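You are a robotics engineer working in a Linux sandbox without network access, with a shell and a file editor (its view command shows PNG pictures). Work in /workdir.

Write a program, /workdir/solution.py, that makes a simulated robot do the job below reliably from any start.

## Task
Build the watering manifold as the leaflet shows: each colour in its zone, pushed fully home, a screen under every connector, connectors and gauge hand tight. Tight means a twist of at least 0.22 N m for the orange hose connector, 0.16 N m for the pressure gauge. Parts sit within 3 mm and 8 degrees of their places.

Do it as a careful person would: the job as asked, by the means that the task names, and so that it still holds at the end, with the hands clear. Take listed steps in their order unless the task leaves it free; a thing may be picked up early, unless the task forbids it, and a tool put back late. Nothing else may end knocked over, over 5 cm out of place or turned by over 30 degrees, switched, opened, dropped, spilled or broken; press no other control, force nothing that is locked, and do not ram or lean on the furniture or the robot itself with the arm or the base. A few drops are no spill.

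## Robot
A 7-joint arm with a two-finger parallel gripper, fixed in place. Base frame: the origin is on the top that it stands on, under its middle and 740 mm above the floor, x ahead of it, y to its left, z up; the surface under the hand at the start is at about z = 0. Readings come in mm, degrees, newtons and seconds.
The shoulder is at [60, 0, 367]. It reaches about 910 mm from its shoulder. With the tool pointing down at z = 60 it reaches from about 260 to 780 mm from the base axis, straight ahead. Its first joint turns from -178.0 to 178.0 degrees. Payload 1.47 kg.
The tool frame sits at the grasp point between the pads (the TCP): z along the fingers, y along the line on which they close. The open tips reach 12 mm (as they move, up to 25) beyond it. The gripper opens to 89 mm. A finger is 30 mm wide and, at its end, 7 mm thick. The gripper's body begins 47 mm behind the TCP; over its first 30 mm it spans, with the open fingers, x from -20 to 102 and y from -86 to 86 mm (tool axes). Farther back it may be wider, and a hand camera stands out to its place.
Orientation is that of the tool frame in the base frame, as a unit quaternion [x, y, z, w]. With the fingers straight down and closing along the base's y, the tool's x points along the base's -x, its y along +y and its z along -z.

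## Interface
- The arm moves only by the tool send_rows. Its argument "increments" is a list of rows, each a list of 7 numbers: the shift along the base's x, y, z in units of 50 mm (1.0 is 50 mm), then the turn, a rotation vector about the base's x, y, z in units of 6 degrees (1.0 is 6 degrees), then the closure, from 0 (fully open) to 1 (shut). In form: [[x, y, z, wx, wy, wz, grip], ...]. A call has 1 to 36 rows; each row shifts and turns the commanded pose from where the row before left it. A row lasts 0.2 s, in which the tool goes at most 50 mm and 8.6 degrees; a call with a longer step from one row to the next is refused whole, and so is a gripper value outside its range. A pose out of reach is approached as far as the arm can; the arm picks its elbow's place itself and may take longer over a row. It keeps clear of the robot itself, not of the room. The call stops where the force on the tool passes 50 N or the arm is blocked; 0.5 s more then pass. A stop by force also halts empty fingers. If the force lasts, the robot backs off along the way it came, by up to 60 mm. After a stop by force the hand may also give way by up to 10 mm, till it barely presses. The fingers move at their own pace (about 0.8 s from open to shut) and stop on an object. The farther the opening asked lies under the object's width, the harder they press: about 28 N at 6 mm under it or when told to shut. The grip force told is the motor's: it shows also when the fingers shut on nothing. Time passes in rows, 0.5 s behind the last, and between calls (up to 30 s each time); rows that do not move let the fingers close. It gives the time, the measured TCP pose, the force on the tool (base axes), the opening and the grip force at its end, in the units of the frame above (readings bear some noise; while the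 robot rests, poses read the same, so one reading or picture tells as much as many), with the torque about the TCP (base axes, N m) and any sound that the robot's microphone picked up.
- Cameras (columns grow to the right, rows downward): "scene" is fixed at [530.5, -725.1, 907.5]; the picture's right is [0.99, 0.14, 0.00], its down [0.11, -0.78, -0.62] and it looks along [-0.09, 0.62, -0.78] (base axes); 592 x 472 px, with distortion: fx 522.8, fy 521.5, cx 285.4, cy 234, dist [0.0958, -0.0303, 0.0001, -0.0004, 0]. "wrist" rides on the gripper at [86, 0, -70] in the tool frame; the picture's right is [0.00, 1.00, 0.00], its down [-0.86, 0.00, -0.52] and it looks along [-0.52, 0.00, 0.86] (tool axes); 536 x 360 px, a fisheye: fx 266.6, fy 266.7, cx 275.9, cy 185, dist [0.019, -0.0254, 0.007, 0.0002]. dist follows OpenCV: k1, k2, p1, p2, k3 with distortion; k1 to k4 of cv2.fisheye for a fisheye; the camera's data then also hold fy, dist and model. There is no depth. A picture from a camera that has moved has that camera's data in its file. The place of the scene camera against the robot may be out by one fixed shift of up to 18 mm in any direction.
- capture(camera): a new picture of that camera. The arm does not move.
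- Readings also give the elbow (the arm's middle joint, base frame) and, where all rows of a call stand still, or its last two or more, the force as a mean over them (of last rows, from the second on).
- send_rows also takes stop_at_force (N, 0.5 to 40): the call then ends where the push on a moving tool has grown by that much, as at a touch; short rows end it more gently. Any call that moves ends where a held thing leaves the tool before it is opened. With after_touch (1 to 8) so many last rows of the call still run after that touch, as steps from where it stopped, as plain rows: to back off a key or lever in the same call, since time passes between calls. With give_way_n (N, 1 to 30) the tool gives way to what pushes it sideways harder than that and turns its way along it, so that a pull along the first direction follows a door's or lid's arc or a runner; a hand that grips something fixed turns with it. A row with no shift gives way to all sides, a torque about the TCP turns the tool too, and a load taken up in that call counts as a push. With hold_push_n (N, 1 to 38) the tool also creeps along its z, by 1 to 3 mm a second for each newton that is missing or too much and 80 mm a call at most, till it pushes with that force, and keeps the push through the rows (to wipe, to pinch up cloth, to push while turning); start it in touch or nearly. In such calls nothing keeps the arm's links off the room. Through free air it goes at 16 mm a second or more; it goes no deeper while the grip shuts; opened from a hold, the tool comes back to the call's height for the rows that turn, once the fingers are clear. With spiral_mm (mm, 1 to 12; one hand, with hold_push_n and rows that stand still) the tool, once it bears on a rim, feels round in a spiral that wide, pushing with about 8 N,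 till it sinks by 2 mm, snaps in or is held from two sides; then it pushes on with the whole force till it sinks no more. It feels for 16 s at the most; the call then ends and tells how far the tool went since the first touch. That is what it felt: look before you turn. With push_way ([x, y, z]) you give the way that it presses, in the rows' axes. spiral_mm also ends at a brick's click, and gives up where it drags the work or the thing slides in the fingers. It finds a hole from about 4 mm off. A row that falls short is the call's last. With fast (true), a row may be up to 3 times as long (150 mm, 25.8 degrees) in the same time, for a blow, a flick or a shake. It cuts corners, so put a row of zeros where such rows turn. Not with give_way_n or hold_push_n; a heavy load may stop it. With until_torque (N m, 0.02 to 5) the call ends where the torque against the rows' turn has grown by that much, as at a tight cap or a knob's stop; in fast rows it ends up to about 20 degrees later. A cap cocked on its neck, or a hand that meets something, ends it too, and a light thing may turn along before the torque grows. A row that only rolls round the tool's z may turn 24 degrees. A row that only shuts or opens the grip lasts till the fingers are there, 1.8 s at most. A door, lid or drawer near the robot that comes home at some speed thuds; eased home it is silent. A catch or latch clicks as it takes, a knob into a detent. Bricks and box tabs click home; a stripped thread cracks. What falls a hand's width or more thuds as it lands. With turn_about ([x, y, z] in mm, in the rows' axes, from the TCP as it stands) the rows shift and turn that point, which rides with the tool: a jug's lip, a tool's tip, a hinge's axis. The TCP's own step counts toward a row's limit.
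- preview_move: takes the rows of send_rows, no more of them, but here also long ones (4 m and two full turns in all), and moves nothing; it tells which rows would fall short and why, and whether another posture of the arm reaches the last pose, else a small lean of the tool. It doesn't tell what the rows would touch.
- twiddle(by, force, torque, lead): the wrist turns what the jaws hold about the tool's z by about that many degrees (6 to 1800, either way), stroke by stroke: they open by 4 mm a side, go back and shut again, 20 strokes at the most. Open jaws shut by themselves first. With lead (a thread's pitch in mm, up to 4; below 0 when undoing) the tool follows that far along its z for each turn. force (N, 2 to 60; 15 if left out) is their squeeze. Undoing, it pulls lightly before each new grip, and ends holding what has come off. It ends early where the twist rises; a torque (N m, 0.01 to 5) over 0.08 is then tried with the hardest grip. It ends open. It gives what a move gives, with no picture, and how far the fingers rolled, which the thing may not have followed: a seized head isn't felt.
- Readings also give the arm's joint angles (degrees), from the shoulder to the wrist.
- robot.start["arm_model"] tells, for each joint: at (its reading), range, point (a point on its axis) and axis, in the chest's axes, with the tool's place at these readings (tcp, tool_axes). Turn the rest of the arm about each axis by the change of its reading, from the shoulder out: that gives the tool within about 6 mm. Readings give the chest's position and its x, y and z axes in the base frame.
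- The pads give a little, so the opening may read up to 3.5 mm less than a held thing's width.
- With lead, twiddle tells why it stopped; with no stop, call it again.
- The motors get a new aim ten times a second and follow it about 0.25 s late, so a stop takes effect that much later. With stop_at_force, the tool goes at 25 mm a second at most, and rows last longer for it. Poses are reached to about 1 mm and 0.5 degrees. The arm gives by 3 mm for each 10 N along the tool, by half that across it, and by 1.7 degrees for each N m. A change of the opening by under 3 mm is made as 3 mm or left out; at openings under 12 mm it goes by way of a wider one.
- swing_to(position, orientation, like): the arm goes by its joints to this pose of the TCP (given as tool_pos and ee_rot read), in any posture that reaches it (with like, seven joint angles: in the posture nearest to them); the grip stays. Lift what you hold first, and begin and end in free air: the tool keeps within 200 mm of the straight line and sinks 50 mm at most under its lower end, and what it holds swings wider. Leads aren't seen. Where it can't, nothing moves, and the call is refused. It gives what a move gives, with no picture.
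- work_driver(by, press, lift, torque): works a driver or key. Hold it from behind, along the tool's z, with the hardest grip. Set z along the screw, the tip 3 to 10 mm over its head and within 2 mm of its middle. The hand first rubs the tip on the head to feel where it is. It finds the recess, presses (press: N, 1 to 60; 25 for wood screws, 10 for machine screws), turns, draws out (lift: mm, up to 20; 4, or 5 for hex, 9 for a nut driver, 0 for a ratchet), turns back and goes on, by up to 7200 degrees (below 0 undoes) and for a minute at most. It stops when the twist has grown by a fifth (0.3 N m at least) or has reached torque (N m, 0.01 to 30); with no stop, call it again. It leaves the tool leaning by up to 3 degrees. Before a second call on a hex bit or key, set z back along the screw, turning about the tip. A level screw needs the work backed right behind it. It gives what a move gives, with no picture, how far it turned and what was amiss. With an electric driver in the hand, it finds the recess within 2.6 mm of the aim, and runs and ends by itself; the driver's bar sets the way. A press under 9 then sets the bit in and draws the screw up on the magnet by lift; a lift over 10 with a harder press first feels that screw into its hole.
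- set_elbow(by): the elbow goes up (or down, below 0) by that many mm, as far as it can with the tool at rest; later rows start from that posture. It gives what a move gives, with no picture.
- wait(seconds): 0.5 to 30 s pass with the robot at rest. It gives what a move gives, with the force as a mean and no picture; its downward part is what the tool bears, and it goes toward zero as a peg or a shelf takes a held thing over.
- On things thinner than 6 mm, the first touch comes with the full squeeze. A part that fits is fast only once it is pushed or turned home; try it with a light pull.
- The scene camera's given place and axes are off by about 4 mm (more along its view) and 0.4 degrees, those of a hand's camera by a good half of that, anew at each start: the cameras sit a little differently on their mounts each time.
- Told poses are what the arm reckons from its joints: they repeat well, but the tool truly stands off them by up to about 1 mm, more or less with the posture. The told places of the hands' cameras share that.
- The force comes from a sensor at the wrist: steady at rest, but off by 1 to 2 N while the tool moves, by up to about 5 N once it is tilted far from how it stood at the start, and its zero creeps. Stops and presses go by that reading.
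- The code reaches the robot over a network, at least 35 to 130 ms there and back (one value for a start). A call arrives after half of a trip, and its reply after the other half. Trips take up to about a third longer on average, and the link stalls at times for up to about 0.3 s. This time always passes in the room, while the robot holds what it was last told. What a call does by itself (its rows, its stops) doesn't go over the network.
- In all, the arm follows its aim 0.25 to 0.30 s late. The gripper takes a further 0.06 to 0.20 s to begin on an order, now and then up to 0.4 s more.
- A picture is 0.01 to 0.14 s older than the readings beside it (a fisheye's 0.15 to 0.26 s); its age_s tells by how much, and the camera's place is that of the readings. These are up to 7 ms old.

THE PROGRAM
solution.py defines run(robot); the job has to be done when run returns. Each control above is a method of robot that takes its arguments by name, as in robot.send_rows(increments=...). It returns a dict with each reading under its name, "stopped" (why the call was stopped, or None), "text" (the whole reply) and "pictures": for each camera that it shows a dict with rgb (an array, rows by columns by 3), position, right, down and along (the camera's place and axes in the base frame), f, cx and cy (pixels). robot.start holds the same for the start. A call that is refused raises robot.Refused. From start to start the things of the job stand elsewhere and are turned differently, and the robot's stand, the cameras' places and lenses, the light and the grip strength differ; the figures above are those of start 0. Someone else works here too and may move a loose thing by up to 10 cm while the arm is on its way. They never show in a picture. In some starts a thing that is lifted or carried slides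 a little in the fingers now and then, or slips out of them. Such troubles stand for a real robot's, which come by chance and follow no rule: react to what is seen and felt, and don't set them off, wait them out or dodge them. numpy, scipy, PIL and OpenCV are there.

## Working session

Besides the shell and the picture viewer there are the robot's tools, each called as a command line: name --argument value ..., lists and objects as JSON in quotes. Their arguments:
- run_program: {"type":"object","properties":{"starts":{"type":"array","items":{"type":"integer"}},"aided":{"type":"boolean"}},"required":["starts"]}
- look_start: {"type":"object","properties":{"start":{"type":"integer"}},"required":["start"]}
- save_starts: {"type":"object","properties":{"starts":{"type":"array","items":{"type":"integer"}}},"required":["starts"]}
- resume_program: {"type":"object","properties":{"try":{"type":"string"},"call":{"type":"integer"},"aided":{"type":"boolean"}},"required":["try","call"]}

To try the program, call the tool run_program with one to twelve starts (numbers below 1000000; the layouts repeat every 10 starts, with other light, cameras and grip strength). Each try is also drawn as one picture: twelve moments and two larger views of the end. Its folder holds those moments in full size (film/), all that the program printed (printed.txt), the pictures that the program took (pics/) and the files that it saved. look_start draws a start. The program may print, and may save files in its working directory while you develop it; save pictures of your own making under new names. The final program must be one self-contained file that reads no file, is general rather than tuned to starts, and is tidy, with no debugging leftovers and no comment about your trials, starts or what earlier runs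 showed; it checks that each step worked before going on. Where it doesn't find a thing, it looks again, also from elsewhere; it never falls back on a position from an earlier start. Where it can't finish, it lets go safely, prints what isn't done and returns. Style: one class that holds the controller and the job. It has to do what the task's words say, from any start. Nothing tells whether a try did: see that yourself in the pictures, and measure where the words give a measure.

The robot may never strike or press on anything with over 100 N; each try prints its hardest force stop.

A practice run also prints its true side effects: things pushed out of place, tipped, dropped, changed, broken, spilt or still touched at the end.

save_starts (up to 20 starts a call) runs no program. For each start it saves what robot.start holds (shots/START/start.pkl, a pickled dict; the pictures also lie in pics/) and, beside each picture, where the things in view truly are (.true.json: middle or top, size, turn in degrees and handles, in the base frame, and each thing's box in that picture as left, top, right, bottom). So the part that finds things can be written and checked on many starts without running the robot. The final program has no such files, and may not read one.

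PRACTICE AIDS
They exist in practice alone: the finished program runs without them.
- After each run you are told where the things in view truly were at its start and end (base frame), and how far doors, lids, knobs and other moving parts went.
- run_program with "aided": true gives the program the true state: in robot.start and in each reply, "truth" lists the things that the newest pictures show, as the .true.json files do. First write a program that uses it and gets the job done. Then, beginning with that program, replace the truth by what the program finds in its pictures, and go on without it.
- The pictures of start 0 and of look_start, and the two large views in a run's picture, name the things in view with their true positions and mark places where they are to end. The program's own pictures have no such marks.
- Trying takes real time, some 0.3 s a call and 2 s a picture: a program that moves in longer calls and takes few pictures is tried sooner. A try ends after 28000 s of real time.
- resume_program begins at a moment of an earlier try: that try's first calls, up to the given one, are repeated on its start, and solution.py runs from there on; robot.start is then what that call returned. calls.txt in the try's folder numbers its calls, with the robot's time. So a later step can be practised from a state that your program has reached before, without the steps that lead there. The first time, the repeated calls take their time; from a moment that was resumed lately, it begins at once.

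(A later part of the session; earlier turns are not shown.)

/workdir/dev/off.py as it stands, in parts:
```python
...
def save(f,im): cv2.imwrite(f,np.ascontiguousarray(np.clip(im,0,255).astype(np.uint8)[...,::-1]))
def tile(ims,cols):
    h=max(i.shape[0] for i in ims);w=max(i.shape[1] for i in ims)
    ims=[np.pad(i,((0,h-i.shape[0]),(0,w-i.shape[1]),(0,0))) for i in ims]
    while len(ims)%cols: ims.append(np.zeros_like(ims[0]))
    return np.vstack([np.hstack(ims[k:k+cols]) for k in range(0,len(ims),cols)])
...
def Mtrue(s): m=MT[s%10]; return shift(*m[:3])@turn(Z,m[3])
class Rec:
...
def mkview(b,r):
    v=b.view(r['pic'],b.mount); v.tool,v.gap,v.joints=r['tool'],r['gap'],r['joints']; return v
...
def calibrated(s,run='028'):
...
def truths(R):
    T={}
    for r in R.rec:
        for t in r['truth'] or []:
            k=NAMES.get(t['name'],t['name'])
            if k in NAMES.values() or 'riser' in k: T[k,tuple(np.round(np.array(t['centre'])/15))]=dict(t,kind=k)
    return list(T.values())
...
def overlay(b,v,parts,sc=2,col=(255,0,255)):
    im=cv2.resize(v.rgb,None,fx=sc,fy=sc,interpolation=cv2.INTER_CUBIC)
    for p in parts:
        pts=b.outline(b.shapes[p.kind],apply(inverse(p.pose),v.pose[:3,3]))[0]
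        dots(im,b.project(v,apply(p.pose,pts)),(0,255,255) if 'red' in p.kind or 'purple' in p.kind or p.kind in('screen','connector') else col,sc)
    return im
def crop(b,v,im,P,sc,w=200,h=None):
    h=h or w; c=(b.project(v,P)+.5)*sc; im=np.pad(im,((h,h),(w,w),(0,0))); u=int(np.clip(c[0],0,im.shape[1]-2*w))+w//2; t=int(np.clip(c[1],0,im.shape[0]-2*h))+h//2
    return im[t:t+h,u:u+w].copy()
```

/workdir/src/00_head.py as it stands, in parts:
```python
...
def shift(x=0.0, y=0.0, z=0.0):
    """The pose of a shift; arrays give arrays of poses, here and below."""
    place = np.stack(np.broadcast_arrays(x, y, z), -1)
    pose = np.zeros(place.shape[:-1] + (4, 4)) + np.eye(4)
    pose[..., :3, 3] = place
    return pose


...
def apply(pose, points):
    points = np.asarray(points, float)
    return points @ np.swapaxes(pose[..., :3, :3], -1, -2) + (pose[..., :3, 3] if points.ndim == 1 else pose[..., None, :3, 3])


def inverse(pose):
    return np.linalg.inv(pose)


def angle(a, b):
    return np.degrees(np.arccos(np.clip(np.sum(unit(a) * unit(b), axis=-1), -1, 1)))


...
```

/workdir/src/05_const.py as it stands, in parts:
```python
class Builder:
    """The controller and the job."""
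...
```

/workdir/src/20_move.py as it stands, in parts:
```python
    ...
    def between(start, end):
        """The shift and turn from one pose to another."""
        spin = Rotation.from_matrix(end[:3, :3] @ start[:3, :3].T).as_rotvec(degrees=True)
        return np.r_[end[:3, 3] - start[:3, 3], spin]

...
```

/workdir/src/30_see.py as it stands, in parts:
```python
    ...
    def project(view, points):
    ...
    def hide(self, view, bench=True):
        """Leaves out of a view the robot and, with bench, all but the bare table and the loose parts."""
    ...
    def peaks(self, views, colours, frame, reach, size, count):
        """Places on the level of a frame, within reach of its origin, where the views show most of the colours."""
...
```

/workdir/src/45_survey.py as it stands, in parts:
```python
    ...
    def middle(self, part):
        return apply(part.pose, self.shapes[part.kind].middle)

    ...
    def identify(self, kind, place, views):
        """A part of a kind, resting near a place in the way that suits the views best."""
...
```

run_program --starts '[1,2,5,6]' --aided true

```text
start 1: the program ran to its end; ended at 327 s after 252 calls; force stops 0; side effects: none; picture: runs/030_start1/film.png
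truly, at the start (base frame, mm): filter screen middle [387.0, 176.0, 9.0], turned -10.0 degrees; filter screen middle [298.0, 70.0, 9.0], turned 89.0 degrees; filter screen middle [448.0, 141.0, 9.0], turned 110.0 degrees; white riser middle [556.0, 33.0, 13.0], turned 35.0 degrees; red shut-off valve middle [648.0, -52.0, 16.0], turned 133.0 degrees; orange hose connector middle [296.0, -174.0, 20.0], turned -7.0 degrees; grey riser middle [395.0, 86.0, 13.0], turned 110.0 degrees; blue shut-off valve middle [726.0, -116.0, 16.0], turned -19.0 degrees; orange hose connector middle [226.0, -105.0, 20.0], turned -82.0 degrees; purple riser middle [340.0, -14.0, 13.0], turned 14.0 degrees; green shut-off valve middle [707.0, -273.0, 16.0], turned -47.0 degrees; orange hose connector middle [388.0, -226.0, 20.0], turned 88.0 degrees; pressure gauge middle [489.0, -349.0, 22.0], turned 63.0 degrees; yellow stem plug middle [356.0, 222.0, 7.0], turned 135.0 degrees; white stem plug middle [353.0, 282.0, 7.0], turned 135.0 degrees; white tube middle [263.0, 192.0, 4.0]
truly, at the end (base frame, mm): filter screen middle [387.0, 176.0, 9.0], turned -10.0 degrees; filter screen middle [298.0, 70.0, 9.0], turned 89.0 degrees; filter screen middle [448.0, 141.0, 9.0], turned 110.0 degrees; white riser middle [556.0, 33.0, 13.0], turned 35.0 degrees; red shut-off valve middle [648.0, -52.0, 16.0], turned 133.0 degrees; orange hose connector middle [296.0, -174.0, 20.0], turned -7.0 degrees; grey riser middle [395.0, 86.0, 13.0], turned 110.0 degrees; blue shut-off valve middle [726.0, -116.0, 16.0], turned -19.0 degrees; orange hose connector middle [226.0, -105.0, 20.0], turned -82.0 degrees; purple riser middle [340.0, -14.0, 13.0], turned 14.0 degrees; green shut-off valve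 middle [707.0, -273.0, 16.0], turned -47.0 degrees; orange hose connector middle [388.0, -226.0, 20.0], turned 88.0 degrees; pressure gauge middle [409.0, -365.0, 18.0], turned 175.0 degrees; plywood screen holder middle [465.0, -158.0, 13.0], turned -45.0 degrees; manifold leaflet middle [711.0, 89.0, 133.0], turned -45.0 degrees
79 Setback: the thread of the gauge has not caught
114 Setback: the gauge cannot be brought to its place as it is held
150 Setback: the gauge cannot be brought to its place as it is held
208 Setback: the thread of the gauge has not caught
221 Setback: the gauge cannot be brought to its place as it is held
233 Setback: the gauge cannot be brought to its place as it is held
233 Giving up: it has gone wrong too often
242 Setback: the gauge cannot be brought to its place as it is held
252 Not done: gauge at port 4, white riser at port 1, grey riser at port 2, purple riser at port 3, red valve at port 1, blue valve at port 2, green valve at port 3, screen at port 1, screen at port 2, screen at port 3, connector at port 1, connector at port 2, connector at port 3
calls 252 clock 326.9 cpu 32

start 2: the program ran to its end; ended at 508 s after 416 calls; force stops 0; side effects: none; picture: runs/030_start2/film.png
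truly, at the start (base frame, mm): filter screen middle [570.0, 243.0, 7.0], turned 10.0 degrees; filter screen middle [363.0, 126.0, 7.0], turned -149.0 degrees; filter screen middle [407.0, -24.0, 7.0], turned -169.0 degrees; white riser middle [711.0, 258.0, 11.0], turned -162.0 degrees; red shut-off valve middle [218.0, 172.0, 14.0], turned 81.0 degrees; orange hose connector middle [460.0, -5.0, 18.0], turned -70.0 degrees; grey riser middle [587.0, 323.0, 11.0], turned -55.0 degrees; blue shut-off valve middle [346.0, -20.0, 14.0], turned 1.0 degrees; orange hose connector middle [675.0, 72.0, 18.0], turned 149.0 degrees; purple riser middle [618.0, -6.0, 11.0], turned 94.0 degrees; green shut-off valve middle [294.0, 366.0, 14.0], turned 180.0 degrees; orange hose connector middle [459.0, 296.0, 18.0], turned 144.0 degrees; pressure gauge middle [317.0, 270.0, 20.0], turned 60.0 degrees; plywood screen holder middle [460.0, 183.0, 11.0], turned 180.0 degrees; manifold leaflet middle [460.0, -166.0, 131.0], turned -180.0 degrees
truly, at the end (base frame, mm): filter screen middle [570.0, 243.0, 7.0], turned 10.0 degrees; filter screen middle [363.0, 126.0, 7.0], turned -149.0 degrees; filter screen middle [407.0, -24.0, 7.0], turned -169.0 degrees; white riser middle [711.0, 258.0, 11.0], turned -162.0 degrees; red shut-off valve middle [218.0, 172.0, 14.0], turned 81.0 degrees; orange hose connector middle [460.0, -5.0, 18.0], turned -70.0 degrees; grey riser middle [587.0, 323.0, 11.0], turned -55.0 degrees; blue shut-off valve middle [346.0, -20.0, 14.0], turned 1.0 degrees; orange hose connector middle [675.0, 72.0, 18.0], turned 149.0 degrees; purple riser middle [618.0, -6.0, 11.0], turned 94.0 degrees; green shut-off valve middle [298.0, 361.0, 14.0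], turned -180.0 degrees; orange hose connector middle [459.0, 296.0, 18.0], turned 144.0 degrees; pressure gauge middle [278.0, 418.0, 22.0], turned -119.0 degrees; plywood screen holder middle [460.0, 183.0, 11.0], turned 180.0 degrees; manifold leaflet middle [460.0, -166.0, 131.0], turned -180.0 degrees
65 Setback: the gauge cannot be brought to its place as it is held
120 Setback: the thread of the gauge has not caught
121 Setback: no clear way for the arm
121 Setback: no clear way for the arm
214 Setback: the gauge is nowhere to be seen
413 Setback: the gauge is nowhere to be seen
413 Giving up: it has gone wrong too often
416 Not done: gauge at port 4, white riser at port 1, grey riser at port 2, purple riser at port 3, red valve at port 1, blue valve at port 2, green valve at port 3, screen at port 1, screen at port 2, screen at port 3, connector at port 1, connector at port 2, connector at port 3
calls 416 clock 508.3 cpu 56

start 5: the program ran to its end; ended at 1893 s after 1708 calls; force stops 0; side effects: none; picture: runs/030_start5/film.png
truly, at the start (base frame, mm): filter screen middle [420.0, 328.0, 7.0], turned 71.0 degrees; filter screen middle [794.0, -49.0, 7.0], turned 132.0 degrees; filter screen middle [785.0, 204.0, 7.0], turned 14.0 degrees; white riser middle [755.0, 52.0, 11.0], turned -154.0 degrees; red shut-off valve middle [506.0, -10.0, 17.0], turned 115.0 degrees; orange hose connector middle [718.0, 164.0, 18.0], turned -27.0 degrees; grey riser middle [644.0, 361.0, 11.0], turned 28.0 degrees; blue shut-off valve middle [413.0, -24.0, 14.0], turned 168.0 degrees; orange hose connector middle [687.0, 277.0, 18.0], turned 130.0 degrees; purple riser middle [523.0, 284.0, 11.0], turned -124.0 degrees; green shut-off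 valve middle [251.0, -21.0, 14.0], turned -60.0 degrees; orange hose connector middle [336.0, 139.0, 18.0], turned -102.0 degrees; pressure gauge middle [339.0, 332.0, 20.0], turned 106.0 degrees; plywood screen holder middle [510.0, 183.0, 11.0], turned 180.0 degrees
truly, at the end (base frame, mm): filter screen middle [420.0, 328.0, 7.0], turned 71.0 degrees; filter screen middle [794.0, -49.0, 7.0], turned 132.0 degrees; filter screen middle [785.0, 204.0, 7.0], turned 14.0 degrees; white riser middle [755.0, 52.0, 11.0], turned -154.0 degrees; red shut-off valve middle [506.0, -10.0, 17.0], turned 115.0 degrees; orange hose connector middle [718.0, 164.0, 18.0], turned -27.0 degrees; grey riser middle [644.0, 361.0, 11.0], turned 28.0 degrees; blue shut-off valve middle [413.0, -24.0, 14.0], turned 168.0 degrees; orange hose connector middle [687.0, 277.0, 18.0], turned 130.0 degrees; purple riser middle [523.0, 284.0, 11.0], turned -124.0 degrees; green shut-off valve middle [251.0, -21.0, 14.0], turned -60.0 degrees; orange hose connector middle [336.0, 139.0, 18.0], turned -102.0 degrees; pressure gauge middle [365.0, 398.0, 20.0], turned -149.0 degrees; plywood screen holder middle [510.0, 183.0, 11.0], turned 180.0 degrees; manifold leaflet middle [529.0, -169.0, 131.0], turned 180.0 degrees
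50 Setback: the gauge has been moved
386 Setback: the gauge cannot be made out
708 Setback: the gauge is nowhere to be seen
1032 Setback: the gauge cannot be made out
1356 Setback: the gauge cannot be made out
1705 Setback: the gauge cannot be made out
1705 Giving up: it has gone wrong too often
1708 Not done: gauge at port 4, white riser at port 1, grey riser at port 2, purple riser at port 3, red valve at port 1, blue valve at port 2, green valve at port 3, screen at port 1, screen at port 2, screen at port 3, connector at port 1, connector at port 2, connector at port 3
calls 1708 clock 1893.4 cpu 175

start 6: the program ran to its end; ended at 404 s after 265 calls; force stops 0; side effects: none; picture: runs/030_start6/film.png
truly, at the start (base frame, mm): filter screen middle [774.0, 96.0, 7.0], turned -157.0 degrees; filter screen middle [515.0, 378.0, 7.0], turned 61.0 degrees; filter screen middle [246.0, 334.0, 7.0], turned -55.0 degrees; white riser middle [409.0, 333.0, 11.0], turned -133.0 degrees; red shut-off valve middle [173.0, -63.0, 15.0], turned -176.0 degrees; orange hose connector middle [685.0, 149.0, 18.0], turned 75.0 degrees; grey riser middle [705.0, 225.0, 11.0], turned 91.0 degrees; blue shut-off valve middle [240.0, 156.0, 14.0], turned 16.0 degrees; orange hose connector middle [718.0, 16.0, 18.0], turned 7.0 degrees; purple riser middle [633.0, 335.0, 11.0], turned 54.0 degrees; green shut-off valve middle [252.0, 49.0, 14.0], turned -8.0 degrees; orange hose connector middle [320.0, 358.0, 18.0], turned 117.0 degrees; pressure gauge middle [403.0, 39.0, 20.0], turned 114.0 degrees; manifold leaflet middle [460.0, -112.0, 131.0], turned 179.0 degrees
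truly, at the end (base frame, mm): filter screen middle [774.0, 96.0, 7.0], turned -157.0 degrees; filter screen middle [525.0, 393.0, 6.0], turned 75.0 degrees; filter screen middle [246.0, 334.0, 7.0], turned -55.0 degrees; white riser middle [580.0, 113.0, 82.0], turned 97.0 degrees; red shut-off valve middle [173.0, -63.0, 15.0], turned -176.0 degrees; orange hose connector middle [685.0, 149.0, 18.0], turned 75.0 degrees; grey riser middle [494.0, 382.0, 11.0], turned -120.0 degrees; blue shut-off valve middle [240.0, 156.0, 14.0], turned 16.0 degrees; orange hose connector middle [718.0, 16.0, 18.0], turned 7.0 degrees; purple riser middle [633.0, 335.0, 11.0], turned 54.0 degrees; green shut-off valve middle [252.0, 49.0, 14.0], turned -8.0 degrees; orange hose connector middle [320.0, 358.0, 18.0], turned 117.0 degrees; pressure gauge middle [340.0, 113.0, 81.0], turned -158.0 degrees; plywood screen holder middle [460.0, 233.0, 11.0], turned -180.0 degrees; manifold leaflet middle [460.0, -112.0, 131.0], turned 179.0 degrees
212 Setback: the grey riser cannot be brought to its place as it is held
223 Setback: the grey riser cannot be brought to its place as it is held
223 Setback: the grey riser cannot be brought to its place as it is held
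234 Setback: the grey riser cannot be brought to its place as it is held
245 Setback: the grey riser cannot be brought to its place as it is held
255 Setback: the grey riser cannot be brought to its place as it is held
255 Giving up: it has gone wrong too often
265 Not done: grey riser at port 2, purple riser at port 3, red valve at port 1, blue valve at port 2, green valve at port 3, screen at port 1, screen at port 2, screen at port 3, connector at port 1, connector at port 2, connector at port 3
calls 265 clock 403.5 cpu 27
```

```bash
cd /workdir/runs && head -48 030_start1/log.txt | cut -c1-220; echo; head -34 030_start2/log.txt | cut -c1-220 | tail -32
```

```text
   0    0.0  survey
  42   47.4    -> [550.3 -71.7  -0.    0.    0.  -45. ] [ 0.5 -0.9  2.6  0.2  0.1 -0.1]
connector:0.90 connector:0.89 connector:0.88 red valve:0.84 grey riser:0.83 white riser:0.83 purple riser:0.82 blue valve:0.79 green valve:0.77 gauge:0.63 screen:0.54 screen:0.51 screen:0.48
  42   47.4  fit gauge 3
  42   47.4    bring gauge 3
  42   47.4      examine gauge
  48   67.5        -> gauge M[ 152.7 -237.4   20.9] tilt 1 err [ 1.5  1.5 -1.1] truetilt 0 yaw 63.0
  48   67.5      plan_grasp gauge  
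  48   67.5        -> lean 1 b0 s17 w49+16 room 20.1 q [-46.  35.   8. 109.  -6.  36.  39.]
  48   67.5      grasp gauge 
  55   74.5        . send {'stop_at_force': 4} [489.8, -347.6, 65.8] F [0.2, 0.1, 0.2] T [-0.02, 0.03, -0.01] gap 66.1 j7 38.3  
  56   76.6        . send {'stop_at_force': 4} [490.4, -347.1, 42.1] F [0.0, -0.1, 0.0] T [0.02, 0.0, 0.0] gap 66.1 j7 38.5  
  57   78.8        . send {'stop_at_force': 4} [490.1, -347.0, 39.9] F [-0.2, 0.1, 0.2] T [-0.01, -0.02, 0.0] gap 66.1 j7 38.5  
  59   83.2        -> gap 49.3
  59   83.2      carry   240
  63   88.1        see_held [-4.1 -0.1  2.1  0.3 -1.2 -2.2] gauge M[120.8  -3.1 128.3] tilt 1 err [-1.4 -2.3 -2.7] truetilt 1 yaw -160.0
  67   91.9      . send {'stop_at_force': 3} [636.1, -154.0, 112.1] F [0.0, -0.1, 0.2] T [0.02, 0.0, 0.0] gap 49.3 j7 -61.2  stopped in row 10: the force on the tool changed by as much as was ask
  68   94.5      . send {'hold_push_n': 5, 'until_torque': 0.15} [634.0, -158.5, 112.0] F [0.2, 0.1, 4.5] T [0.03, 0.02, 0.02] gap 48.7 j7 133.5  
  68  101.2      holds_fast -0.8
  79  114.3        -> False
  79  114.3  !! Setback: the thread of the gauge has not caught
  80  117.8  set_down
  80  117.8    carry  
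  84  123.2      see_held [ 2.1  0.  -1.1  0.  -0.7 -0. ] gauge M[  18.  -181.2   67.3] tilt 1 err [ 3.   0.4 -1.7] truetilt 2 yaw -57.0
  86  124.1    . send {'stop_at_force': 2} [437.1, -213.2, 40.2] F [-0.5, 0.3, 0.0] T [-0.01, -0.05, 0.0] gap 48.7 j7 139.8  stopped in row 17: the force on the tool changed by as much as was ask
  86  128.1    let_go 
  88  130.7  fit gauge 3
  88  130.7    bring gauge 3
  88  130.7      examine gauge
  94  137.2        -> gauge M[  17.6 -180.3   21. ] tilt 1 err [ 1.3  1.3 -1. ] truetilt 0 yaw -57.0
  94  137.2      plan_grasp gauge  
  94  137.2        -> lean 0 b0 s17 w49+16 room 9.7 q [-34.  18.   4. 138.  -1.  23.  -8.]
  94  137.2      grasp gauge 
 100  143.0        . send {'stop_at_force': 4} [434.8, -212.0, 65.7] F [-0.3, 0.0, -0.2] T [-0.01, -0.05, -0.01] gap 65.5 j7 -7.3  
 101  145.1        . send {'stop_at_force': 4} [434.6, -212.7, 42.8] F [-0.4, 0.1, -0.2] T [-0.01, -0.06, 0.0] gap 65.5 j7 -7.1  
 102  147.2        . send {'stop_at_force': 4} [434.4, -212.4, 40.8] F [-0.3, 0.3, 0.0] T [-0.04, -0.05, -0.01] gap 65.5 j7 -7.1  
 104  151.6        -> gap 49.3
 104  151.6      carry   240
 108  155.7        see_held [-21.9  -0.3  11.6  -0.4  -8.8  13. ] gauge M[127.  -17.4 118.4] tilt 9 err [ -7.2 -15.8 -12.6] truetilt 1 yaw 30.0
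 111  158.1        see_held [ 8.8 -0.  -5.1 -0.8  8.4 10.3] gauge M[118.4   4.3 135.9] tilt 9 err [-4.  -9.4 -9.1] truetilt 8 yaw 28.0
 114  160.5        see_held [ 8.2 -0.  -4.1 -0.  -1.6  5. ] gauge M[116.    7.5 134.3] tilt 1 err [-0.4 -3.4 -2.7] truetilt 1 yaw 38.0
 114  160.5  !! Setback: the gauge cannot be brought to its place as it is held
 114  160.5  set_down
 114  160.5    carry  
 118  164.3      see_held [ 5.4  0.  -2.5 -0.1  3.   4.1] gauge M[  20.7 -175.8   68.8] tilt 3 err [ 0.7  0.3 -0.2] truetilt 2 yaw -2.0
 121  166.6      see_held [-2.8  0.   1.  -0.  -3.5  2.8] gauge M[  20.4 -181.7   65.1] tilt 3 err [-0.7 -0.7 -1.9] truetilt 2 yaw 2.0
 123  167.5    . send {'stop_at_force': 2} [437.4, -213.1, 40.7] F [-0.2, 0.2, 0.0] T [-0.02, -0.05, -0.01] gap 49.3 j7 -66.2  stopped in row 17: the force on the tool changed by as much as was ask
 123  171.5    let_go 

connector:0.91 connector:0.90 red valve:0.86 connector:0.84 purple riser:0.81 blue valve:0.74 screen:0.73 white riser:0.69 grey riser:0.68 gauge:0.66 green valve:0.64 screen:0.61 screen:0.57
  38   39.7  fit gauge 3
  38   39.7    bring gauge 3
  38   39.7      examine gauge
  44   60.2        -> gauge M[ 142.7 -207.1   21.3] tilt 1 err [-0.2  0.4 -0.2] truetilt 0 yaw 60.0
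  44   60.2      plan_grasp gauge  
  44   60.2        -> lean 0 b0 s17 w49+16 room 17.9 q [ 42.  11.   4. 150.  -1.  18.  29.]
  44   60.2      grasp gauge 
  51   66.8        . send {'stop_at_force': 4} [316.4, 268.9, 64.4] F [-0.2, 0.0, 0.0] T [0.01, -0.04, 0.0] gap 66.0 j7 31.5  
  52   69.0        . send {'stop_at_force': 4} [316.7, 269.1, 41.3] F [-0.4, -0.3, 0.1] T [0.04, -0.06, 0.0] gap 66.0 j7 32.1  
  53   71.2        . send {'stop_at_force': 4} [316.9, 269.1, 39.2] F [-0.3, -0.2, 0.0] T [0.02, -0.04, -0.01] gap 66.0 j7 32.2  
  55   75.3        -> gap 49.2
  55   75.3      carry   240
  59   80.9        see_held [-3.8  0.  10.3 -0.4  6.2 -6.8] gauge M[118.2   6.  119.7] tilt 6 err [  1.2  -4.8 -11.8] truetilt 1 yaw 150.0
  62   83.4        see_held [-5.3 -0.5 18.9 -0.8 12.3 -8.6] gauge M[112.7   8.9 111.3] tilt 12 err [ 11.7 -14.7 -30.3] truetilt 7 yaw 173.0
  65   86.3        see_held [-1.1 -0.2  7.6 -3.1  6.3 -8.9] gauge M[116.2   4.5 122.8] tilt 6 err [ 21.2 -21.3 -32.7] truetilt 20 yaw -179.0
  65   86.3  !! Setback: the gauge cannot be brought to its place as it is held
  65   86.3  set_down
  65   86.3    carry  
  69   91.4      see_held [-0.1 -0.   0.3  0.  -0.1  0. ] gauge M[ 230.  -359.8   66.1] tilt 0 err [ 29.5 -16.  -29.4] truetilt 26 yaw -162.0
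  71   93.1    . send {'stop_at_force': 2} [193.0, 442.5, 62.3] F [-1.4, -0.7, -1.5] T [0.08, -0.23, 0.08] gap 48.8 j7 -35.7  
  71   97.3    let_go 
  73  100.1  fit gauge 3
  73  100.1    bring gauge 3
  73  100.1      examine gauge
  82  109.7        -> gauge M[ 259.2 -394.4   17.9] tilt 50 err [ 0.3 -0.3  0.4] truetilt 50 yaw -127.0
  82  109.7      plan_grasp gauge  
  82  109.7        -> lean 50 b0 s28 w49+16 room 4.1 q [ 71.  62.  37.  85. -63.  96. 141.]
  82  109.7      grasp gauge 
  91  121.5        . send {'stop_at_force': 4} [164.5, 480.8, 52.1] F [-2.0, -0.9, -0.8] T [0.04, -0.27, 0.21] gap 65.5 j7 141.3  
  92  123.6        . send {'stop_at_force': 4} [179.4, 471.0, 37.6] F [-1.9, -0.9, -1.0] T [0.02, -0.28, 0.2] gap 65.5 j7 142.0  
  93  125.8        . send {'stop_at_force': 4} [181.0, 470.1, 36.0] F [-2.1, -0.9, -1.1] T [0.02, -0.3, 0.22] gap 65.5 j7 142.0  
```

```bash
cd /workdir/runs && cut -c1-200 030_start6/log.txt | tail -n +3 | head -90; head -20 030_start5/log.txt | cut -c1-200 | tail -n +3
```

```text
connector:0.92 connector:0.91 connector:0.90 red valve:0.81 green valve:0.80 purple riser:0.77 grey riser:0.76 gauge:0.72 white riser:0.69 blue valve:0.68 screen:0.59 screen:0.59 screen:0.57
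  42   46.4  fit gauge 3
  42   46.4    bring gauge 3
  42   46.4      examine gauge
  49   67.8        -> gauge M[57.6 72.7 20.6] tilt 3 err [ 0.8  0.9 -1.3] truetilt 0 yaw 114.0
  49   67.8      plan_grasp gauge  
  49   67.8        -> lean 3 b0 s19 w49+16 room 9.0 q [ -1.   8.   6. 154.   8.  19. -49.]
  49   67.8      grasp gauge 
  56   74.9        . send {'stop_at_force': 4} [404.5, 36.3, 64.9] F [-0.4, 0.0, 0.2] T [0.0, -0.06, 0.0] gap 66.0 j7 -50.9  
  57   77.0        . send {'stop_at_force': 4} [405.6, 37.6, 41.4] F [-0.5, 0.3, 0.0] T [-0.05, -0.07, 0.0] gap 66.0 j7 -51.3  
  58   79.2        . send {'stop_at_force': 4} [404.8, 37.6, 39.2] F [-0.5, -0.1, 0.3] T [0.01, -0.07, 0.0] gap 66.0 j7 -51.4  
  60   83.4        -> gap 49.2
  60   83.4      carry   240
  64   87.6        see_held [-0.6  0.  -1.7 -0.  -0.8 -0.7] gauge M[119.9   0.7 131.6] tilt 1 err [0.7 0.1 0.7] truetilt 2 yaw -163.0
  67   89.9      . send {'stop_at_force': 3} [341.6, 112.7, 110.1] F [-1.1, 0.5, -0.7] T [-0.03, -0.03, 0.0] gap 49.2 j7 -110.1  stopped in row 7: the force on the tool changed by as much as was aske
  68   91.9      . send {'hold_push_n': 9, 'spiral_mm': 4, 'push_way': [0, 0, -1]} [340.9, 113.2, 106.9] F [0.1, 0.7, 0.2] T [-0.03, -0.04, 0.0] gap 49.2 j7 -110.3  stopped in row 3: it sank and bears
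  69   97.6      . send {'hold_push_n': 5, 'until_torque': 0.15} [341.0, 112.7, 105.6] F [-2.2, 0.1, 3.7] T [-0.2, -0.21, 0.02] gap 49.2 j7 153.0  
  69  105.2      holds_fast -0.4
  72  108.8        -> True
  72  108.8      let_go 
  74  111.6    screw_home gauge
  82  123.0      . send {'stop_at_force': 5} [342.1, 112.7, 106.6] F [-0.2, 0.0, -0.2] T [0.0, -0.03, 0.0] gap 60.0 j7 -98.3  
  85  128.0      . send {'hold_push_n': 5, 'until_torque': 0.12} [341.5, 113.9, 105.6] F [-3.4, 1.8, 5.1] T [0.12, -0.17, 0.02] gap 49.2 j7 148.0  
  86  136.4      . send {'hold_push_n': 5} [341.6, 113.8, 105.6] F [-3.7, 2.1, 5.8] T [0.0, -0.04, 0.03] gap 49.2 j7 158.1  
  89  143.0      . send {'stop_at_force': 5} [341.6, 111.6, 105.0] F [-0.6, 0.2, -0.3] T [-0.04, -0.08, 0.0] gap 60.8 j7 -121.9  
  93  147.0      . send {'hold_push_n': 5, 'until_torque': 0.12} [341.5, 113.9, 105.9] F [-3.0, 2.8, 5.1] T [-0.01, -0.03, 0.02] gap 49.2 j7 127.1  
  94  156.4      . send {'hold_push_n': 5} [341.7, 113.9, 105.9] F [-3.1, 2.7, 5.0] T [0.11, -0.12, 0.02] gap 49.2 j7 137.6  
  97  163.0      . send {'stop_at_force': 5} [341.3, 111.6, 105.3] F [-0.4, -0.2, 0.0] T [0.01, -0.05, 0.0] gap 61.2 j7 -122.7  
 101  167.7      . send {'hold_push_n': 5, 'until_torque': 0.12} [341.2, 113.1, 106.6] F [-1.6, -1.0, 3.8] T [0.17, -0.17, 0.04] gap 49.2 j7 128.3  
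 102  176.7      . send {'hold_push_n': 5} [341.2, 113.1, 106.6] F [-1.5, -0.2, 3.7] T [-0.04, -0.04, 0.03] gap 49.2 j7 138.1  
 105  182.6      . send {'stop_at_force': 5} [341.1, 112.9, 105.1] F [-0.4, 0.1, 0.2] T [-0.03, -0.07, 0.0] gap 61.2 j7 -122.6  
 109  186.7      . send {'hold_push_n': 5, 'until_torque': 0.12} [341.5, 113.7, 106.0] F [-4.3, 0.8, 6.7] T [0.14, -0.21, 0.02] gap 49.2 j7 128.1  
 110  194.0      . send {'hold_push_n': 5} [341.6, 113.6, 105.9] F [-3.8, 1.6, 4.1] T [0.0, -0.15, 0.03] gap 49.2 j7 138.1  
 113  200.6      . send {'stop_at_force': 5} [342.0, 111.8, 105.5] F [-0.2, 0.2, -0.3] T [-0.04, -0.03, 0.0] gap 61.2 j7 -124.2  
 117  204.7      . send {'hold_push_n': 5, 'until_torque': 0.12} [341.1, 112.6, 106.0] F [-0.5, -0.6, 0.0] T [-0.03, -0.01, -0.01] gap 49.6 j7 2.0  stopped in row 20: the torque grew by the amount ask
 118  209.2      . send {'hold_push_n': 5} [341.0, 112.6, 106.0] F [-1.3, -1.5, 3.5] T [-0.03, 0.01, 0.27] gap 49.6 j7 11.3  
 121  213.2      . send {'stop_at_force': 5} [341.8, 113.4, 105.8] F [0.0, -0.2, 0.2] T [0.01, 0.0, 0.0] gap 61.2 j7 -44.9  
 124  217.2      tighten 0.23
 125  217.2        . send {'hold_push_n': 14} [340.9, 112.2, 106.7] F [-7.8, -1.9, 15.0] T [0.03, 0.16, 0.3] gap 49.2 j7 -43.8  
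 126  219.6        -> 0.3
 128  223.8    press gauge 4
 132  228.1      feel 
 133  228.1        . send {'stop_at_force': 4} [341.2, 112.7, 133.5] F [-0.3, 0.0, 0.7] T [-0.02, -0.03, 0.0] gap 0.0 j7 -99.7  
 134  229.9        . send {'stop_at_force': 3} [341.4, 112.7, 127.7] F [-0.5, 0.0, 0.6] T [-0.03, -0.04, 0.0] gap 0.0 j7 -99.4  stopped in row 9: the force on the tool changed by as much as was aske
 134  232.2        -> 1.225246687670122
 135  232.2      . send {'hold_push_n': 4, 'give_way_n': 1} [341.3, 112.8, 127.7] F [-0.8, 0.4, 3.6] T [-0.07, -0.05, 0.0] gap 0.0 j7 -99.3  
 138  237.7      feel 
 139  237.7        . send {'stop_at_force': 4} [340.9, 112.7, 132.4] F [0.0, 0.1, 0.5] T [-0.03, -0.01, 0.0] gap 0.0 j7 -99.1  
 140  238.5        . send {'stop_at_force': 3} [340.7, 112.8, 127.8] F [-0.6, 0.1, 1.0] T [-0.05, -0.04, 0.0] gap 0.0 j7 -98.9  stopped in row 8: the force on the tool changed by as much as was aske
 140  240.7        -> 1.3252466876701163
 141  241.7      -> 1.3252466876701163
 141  241.7  fit white riser 0
 141  241.7    bring white riser 0
 141  241.7      examine white riser
 147  248.9        -> white riser M[  51.2 -220.2   14.3] tilt 90 err [ 2.1 -0.2  1.4] truetilt 90 yaw -133.0
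 147  248.9      plan_grasp white riser  
 147  248.9        -> lean 15 b74 s44 w26+16 room 6.0 q [ 54.  28.  -2. 123. -26.  33. -62.]
 147  248.9      grasp white riser 
 152  255.1        . send {'stop_at_force': 4} [390.5, 352.0, 55.1] F [0.1, 0.0, 0.4] T [0.0, 0.03, -0.01] gap 42.4 j7 -59.4  
 153  257.3        . send {'stop_at_force': 4} [394.9, 347.6, 31.7] F [0.3, 0.1, 0.1] T [-0.02, 0.05, 0.0] gap 42.4 j7 -58.4  
 154  259.5        . send {'stop_at_force': 4} [395.0, 347.9, 31.0] F [-0.1, 0.0, 0.5] T [0.0, -0.01, 0.0] gap 42.4 j7 -58.3  
 156  263.9        -> gap 26.8
 156  263.9      carry   0
 161  271.6        see_held [-0.5 -0.   0.8 -0.  -0.2  0. ] white riser M[-120.3    0.9  129.9] tilt 0 err [ 0.9 -0.8  0. ] truetilt 0 yaw 97.0
 165  274.3      . send {'stop_at_force': 3} [579.0, 131.6, 105.3] F [0.6, 0.8, 0.7] T [-0.06, 0.03, -0.11] gap 26.8 j7 137.0  stopped in row 24: the force on the tool changed by as much as was ask
 165  279.7      let_go 
 167  282.3    press white riser 38 True
 171  288.2      feel 
 172  288.2        . send {'stop_at_force': 4} [582.0, 112.2, 144.6] F [-0.1, 0.1, 0.3] T [-0.03, -0.02, 0.0] gap 0.0 j7 129.9  
 173  290.0        . send {'stop_at_force': 3} [582.1, 112.8, 140.6] F [-0.3, 0.0, 0.9] T [0.0, -0.02, 0.01] gap 0.0 j7 129.9  stopped in row 9: the force on the tool changed by as much as was aske
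 173  292.5        -> 3.1252466876701135
 174  292.5      . send {'hold_push_n': 38, 'give_way_n': 1} [581.3, 113.1, 138.9] F [-0.2, 0.2, 36.3] T [-0.02, -0.01, 0.0] gap 0.0 j7 130.4 snap 
 177  298.5      feel 
 178  298.5        . send {'stop_at_force': 4} [577.8, 111.6, 139.3] F [-0.2, -0.2, 1.2] T [-0.03, -0.02, 0.01] gap 0.0 j7 129.5  stopped in row 3: the force on the tool changed by as much as was aske
 178  299.5        -> 1.8252466876701305
 179  300.5      -> 1.8252466876701305
 179  300.5  fit grey riser 1
 179  300.5    bring grey riser 1
 179  300.5      examine grey riser
 186  309.5        -> grey riser M[-245.1 -112.3   15.4] tilt 90 err [ 2.  -1.   2.5] truetilt 90 yaw 91.0
 186  309.5      plan_grasp grey riser  
 186  309.5        -> lean 15 b75 s44 w26+16 room 7.0 q [  15.   47.    6.   94.  -22.   26. -143.]
 186  309.5      grasp grey riser 
 195  320.8        . send {'stop_at_force': 4} [686.7, 224.7, 56.1] F [0.2, 0.1, 0.3] T [-0.03, 0.03, -0.02] gap 42.4 j7 -141.3  
 196  322.9        . send {'stop_at_force': 4} [692.3, 224.6, 33.3] F [0.3, -0.1, 0.5] T [0.0, 0.06, 0.0] gap 42.4 j7 -141.1  
 197  325.1        . send {'stop_at_force': 4} [693.1, 223.6, 31.0] F [0.0, 0.2, 0.4] T [-0.04, 0.02, -0.01] gap 42.4 j7 -141.2  
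 199  329.5        -> gap 26.4
 199  329.5      carry   0
 205  339.7        see_held [-3.3 -0.5 -9.   1.5 -7.8  0.4] grey riser M[-40.2  -4.1 136.8] tilt 8 err [ 1.8  4.4 -0.1] truetilt 180 yaw 83.0
 208  342.0        see_held [-16.6   0.3  -4.3   3.1 -15.6  -0.4] grey riser M[-40.1   3.5 120.7] tilt 16 err [  0.7   0.8 -18.2] truetilt 172 yaw 97.0
connector:0.91 connector:0.91 connector:0.90 red valve:0.85 white riser:0.83 green valve:0.82 purple riser:0.73 blue valve:0.73 grey riser:0.65 gauge:0.61 screen:0.60 screen:0.56 screen:0.48
  38   40.1  fit gauge 3
  38   40.1    bring gauge 3
  38   40.1      examine gauge
  44   60.7        -> gauge M[ 171.1 -268.8   20.6] tilt 1 err [ 0.   0.1 -1. ] truetilt 0 yaw 106.0
  44   60.7      plan_grasp gauge  
  44   60.7        -> lean 0 b0 s18 w49+16 room 19.9 q [ 45.  19.   5. 137.  -3.  23.  34.]
  44   60.7      grasp gauge 
  50   68.2  !! Setback: the gauge has been moved
  50   68.2  fit gauge 3
  50   68.2    bring gauge 3
  50   68.2      examine gauge
  50   68.2        hunt gauge 
  98  122.9        hunt gauge 
 146  177.6        hunt gauge 
 206  241.0        hunt gauge 
 266  306.4        hunt gauge 
 326  375.3        hunt gauge 
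```

```bash
cd /workdir/dev && export OMP_NUM_THREADS=1 OPENBLAS_NUM_THREADS=1 && cat >> off.py <<'E'
def restore(R,r,b=None):
    b=b or Builder(R); b.manifold,b.mount,b.leaflet=r['M'],r['mount'],r['leaflet']; b.pose,b.gap,b.joints=r['tool'],r['gap'],r['joints']
    mk=lambda L:[SimpleNamespace(kind=k,pose=p,likeness=1,tries=0) for k,p in L]
    b.loose,b.fitted=mk(r['loose']),mk(r['fitted']); b.held=None
    if r['held']: b.held=SimpleNamespace(kind=r['held'][0],tries=0); b.in_hand=r['held'][1]
    return b
E
cat > t19.py <<'E'
from off import *
ims=[]
for run,calls in (('030_start1',(63,108)),('030_start2',(59,)),('030_start6',(64,161,205))):
    R=Rec(f'/workdir/runs/{run}/rec.pkl')
    for r in R.rec:
        if r['call'] in calls:
            b=restore(R,r); v=b.hide(mkview(b,r),bench=False)
            im=overlay(b,v,[SimpleNamespace(kind=b.held.kind,pose=b.pose@b.in_hand)],2)
            im[cv2.resize(v.hidden.astype(np.uint8),None,fx=2,fy=2)>0]+=[0,0,60]
            ims.append(im[200:720,280:820])
save('../v/a.png',tile(ims,3))
E
python3 t19.py; head -2 ../runs/030_start6/log.txt
```

```text
   0    0.0  survey
  42   46.4    -> [461.6 112.4  -1.9   0.    0.  179.8] [ 1.2  1.  -0.6 -0.  -0.  -0.2]
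```

View /workdir/v/a.png

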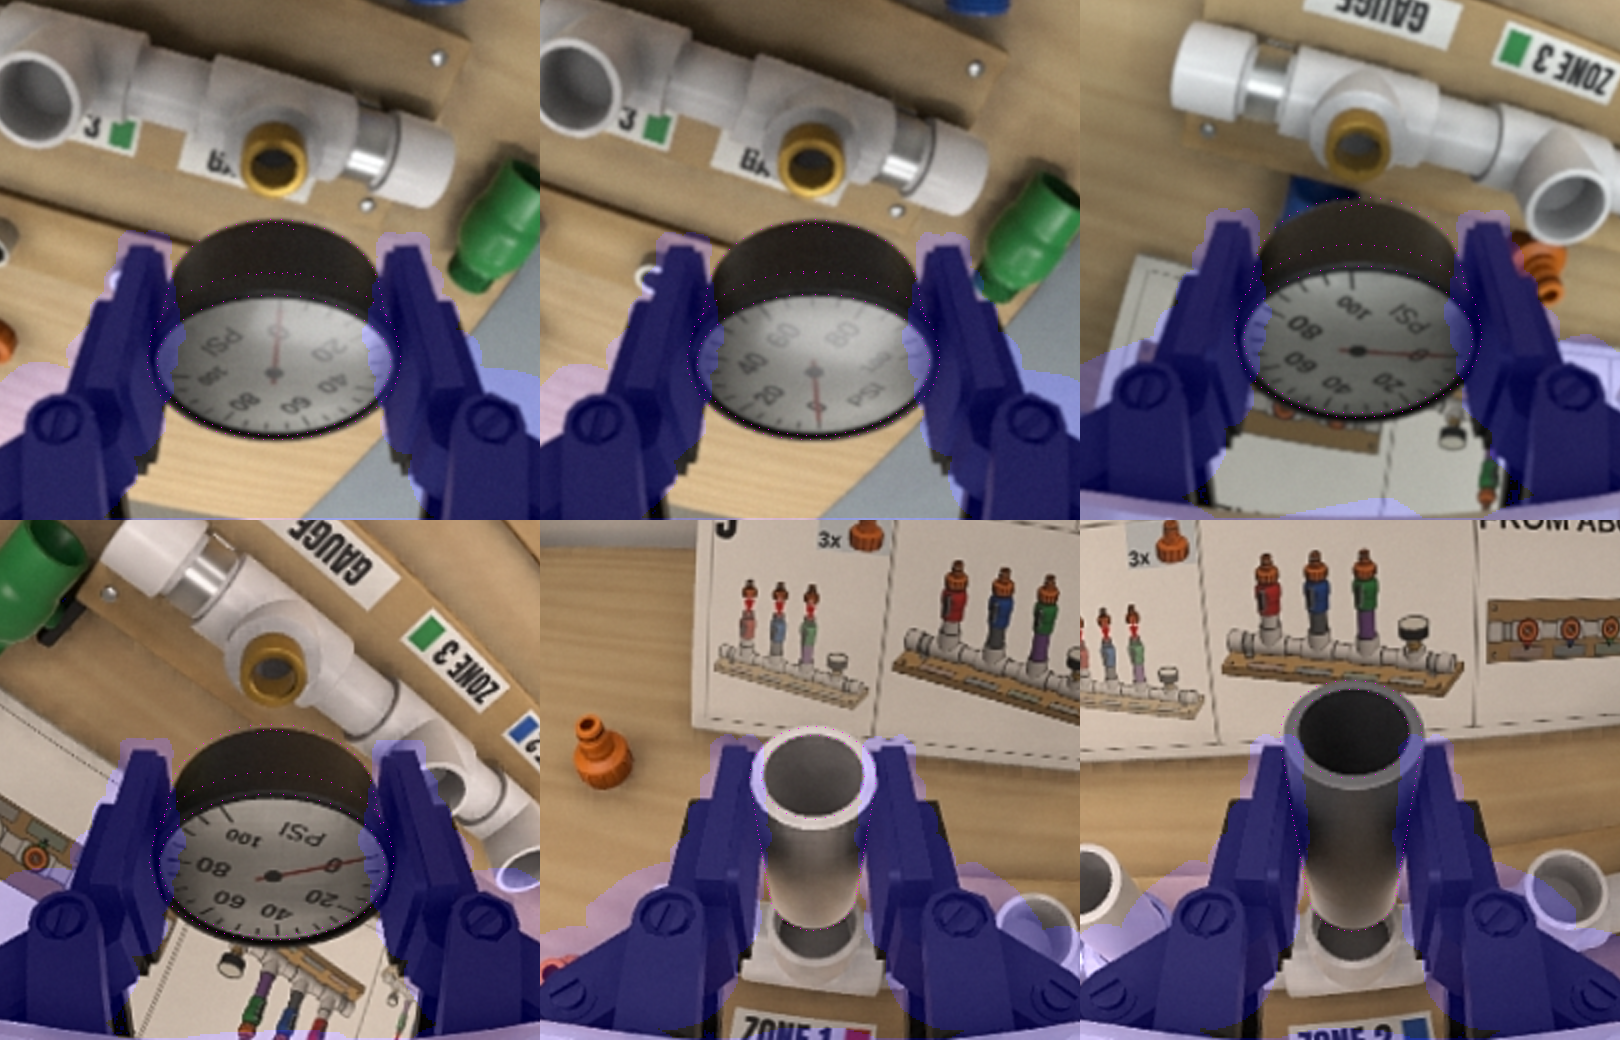

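```bash
cd /workdir/dev && export OMP_NUM_THREADS=1 OPENBLAS_NUM_THREADS=1 && cat > t20.py <<'E'
from off import *
ims=[]
R=Rec(f'/workdir/runs/030_start5/rec.pkl')
P=np.array([365,398,40.])
n=0
for r in R.rec[13:50]:
    b=restore(R,r); v=b.hide(mkview(b,r))
    px=b.project(v,P)
    if angle(P-v.pose[:3,3],v.pose[:3,2])<40 and n<8:
        n+=1
        p=b.identify('gauge',P,[v]); pk=b.peaks([v],[b.shapes['gauge'].colour],b.manifold@shift(-40,-60,42),430,50,5)
        print(r['call'],apply(inverse(b.manifold),b.middle(p)),'%.2f'%p.likeness,angle(p.pose[:3,2],Z).round(),np.linalg.norm(pk-P,axis=1),[k for k,_ in r['loose']].count('gauge'),[apply(inverse(b.manifold),q[:3,3]) for k,q in r['loose'] if k=='gauge'])
        im=overlay(b,v,[p],2); ims.append(crop(b,v,im,P,2,260))
        w=v.colours[b.COLOURS.index('white')]; k=v.colours[b.COLOURS.index('black')]
        ims.append(crop(b,v,cv2.resize(np.dstack([w,k,v.hidden*1.]).clip(0)*255,None,fx=2,fy=2),P,2,260))
save('../v/a.png',tile(ims,6))
E
python3 t20.py
```

```text
44 [ 136.91 -330.47   24.9 ] -0.86 90.0 [73.23] 1 [array([ 172.13, -266.52,    0.  ])]
50 [ 146.83 -335.07   12.95] 0.29 180.0 [] 1 [array([ 171.1 , -269.04,   -0.69])]
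53 [ 144.92 -334.13   12.95] 0.23 180.0 [] 0 []
56 [ 146.17 -335.16   12.95] 0.38 180.0 [] 0 []
65 [ 146.53 -337.02   12.95] 0.41 180.0 [502.97 267.08] 0 []
68 [ 144.5  -336.49   12.95] 0.55 180.0 [] 0 []
101 [ 147.77 -334.93   12.95] 0.50 180.0 [] 0 []
113 [ 145.29 -337.83   12.95] 0.33 180.0 [485.33 281.21] 0 []
```

View /workdir/v/a.png

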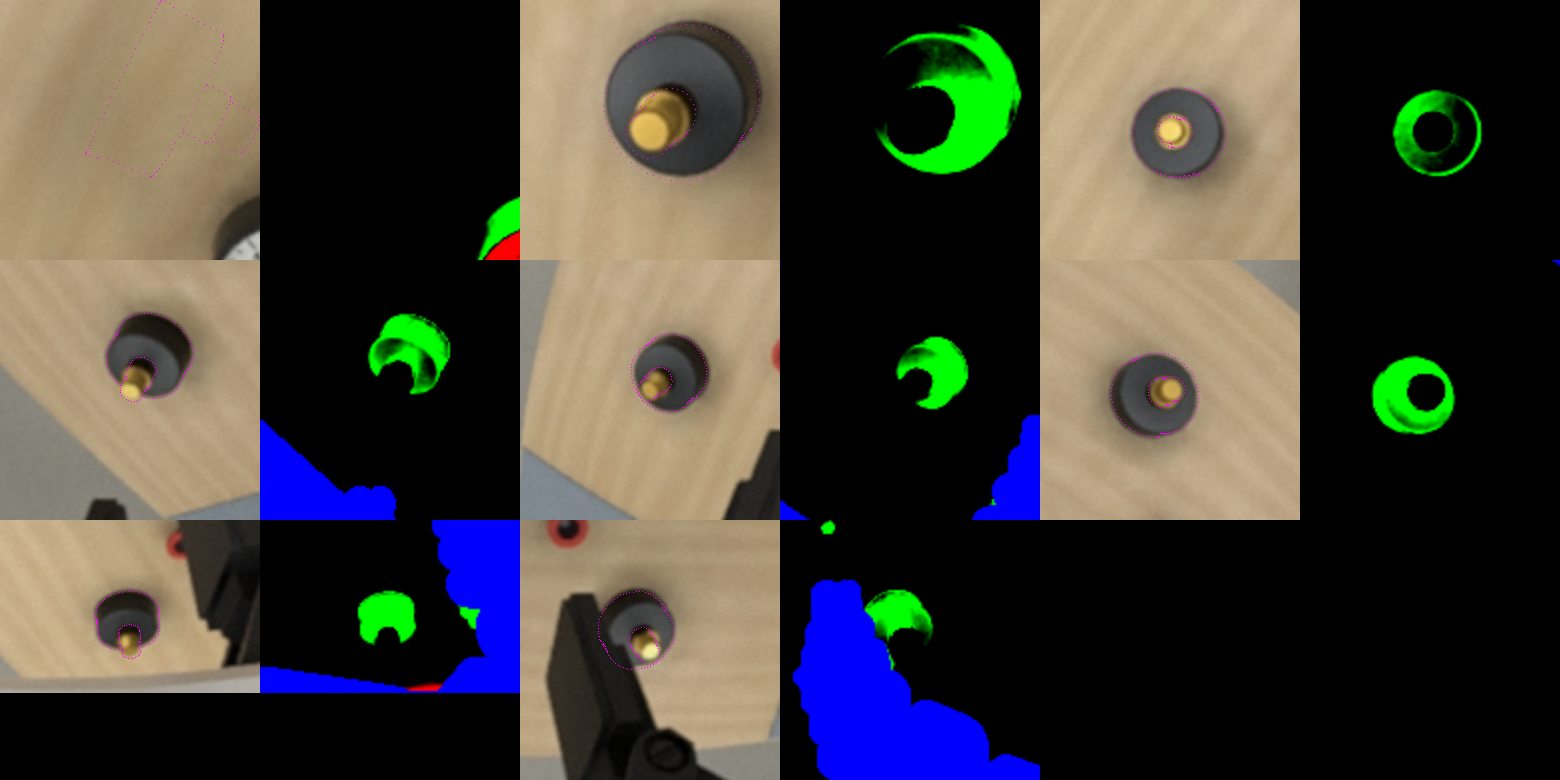

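```bash
cd /workdir/dev && export OMP_NUM_THREADS=1 OPENBLAS_NUM_THREADS=1 && python3 - <<'E'
from off import *
import collections
D=collections.defaultdict(list)
for s in range(10):
    R=Rec(f'/workdir/runs/028_start{s}/rec.pkl')
    for t in truths(R):
        D[t['kind'].split()[-1]].append((t['tilt'],int(t['centre'][2]-Mtrue(s)[2,3])))
for k,v in D.items(): print(k,sorted(collections.Counter(v).items()))
for s in (1,2,5,6):
    R,b,v=calibrated(s); print(s,b.between(Mtrue(s),b.manifold),b.between(np.eye(4),b.mount))
    R=Rec(f'/workdir/runs/030_start{s}/rec.pkl'); r=R.rec[13]; print('  ',b.between(Mtrue(s),r['M']),b.between(np.eye(4),r['mount']))
E
```

```text
screen [((0, 9), 27), ((0, 17), 1), ((5, 9), 1), ((60, 8), 1)]
riser [((90, 13), 30)]
valve [((90, 16), 25), ((90, 17), 1), ((90, 19), 3), ((90, 20), 1)]
connector [((0, 20), 30)]
gauge [((0, 22), 10)]
1 [0.3  1.44 0.12 0.   0.   0.08] [ 0.41 -1.13  2.84  0.17  0.13 -0.13]
   [ 0.3   1.29 -0.01  0.    0.    0.02] [ 0.51 -0.89  2.61  0.24  0.09 -0.1 ]
2 [-0.55  0.22  0.47  0.    0.    0.05] [-0.29  3.25 -0.04 -0.21 -0.12 -0.21]
   [-0.55  0.23  0.47  0.    0.    0.  ] [-0.24  3.01  0.03 -0.25 -0.11 -0.16]
5 [ 0.05  0.34  0.01  0.    0.   -0.01] [ 1.22 -0.84 -6.92 -0.08  0.04  0.02]
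   [0.19 0.29 0.44 0.   0.   0.01] [ 1.34 -0.58 -7.3  -0.07  0.01  0.  ]
6 [ 1.65 -0.49 -0.27  0.    0.   -0.19] [ 1.33  0.65  0.04 -0.05 -0.09 -0.17]
   [ 1.6  -0.56  0.12  0.    0.   -0.18] [ 1.18  0.95 -0.56 -0.   -0.05 -0.19]
```

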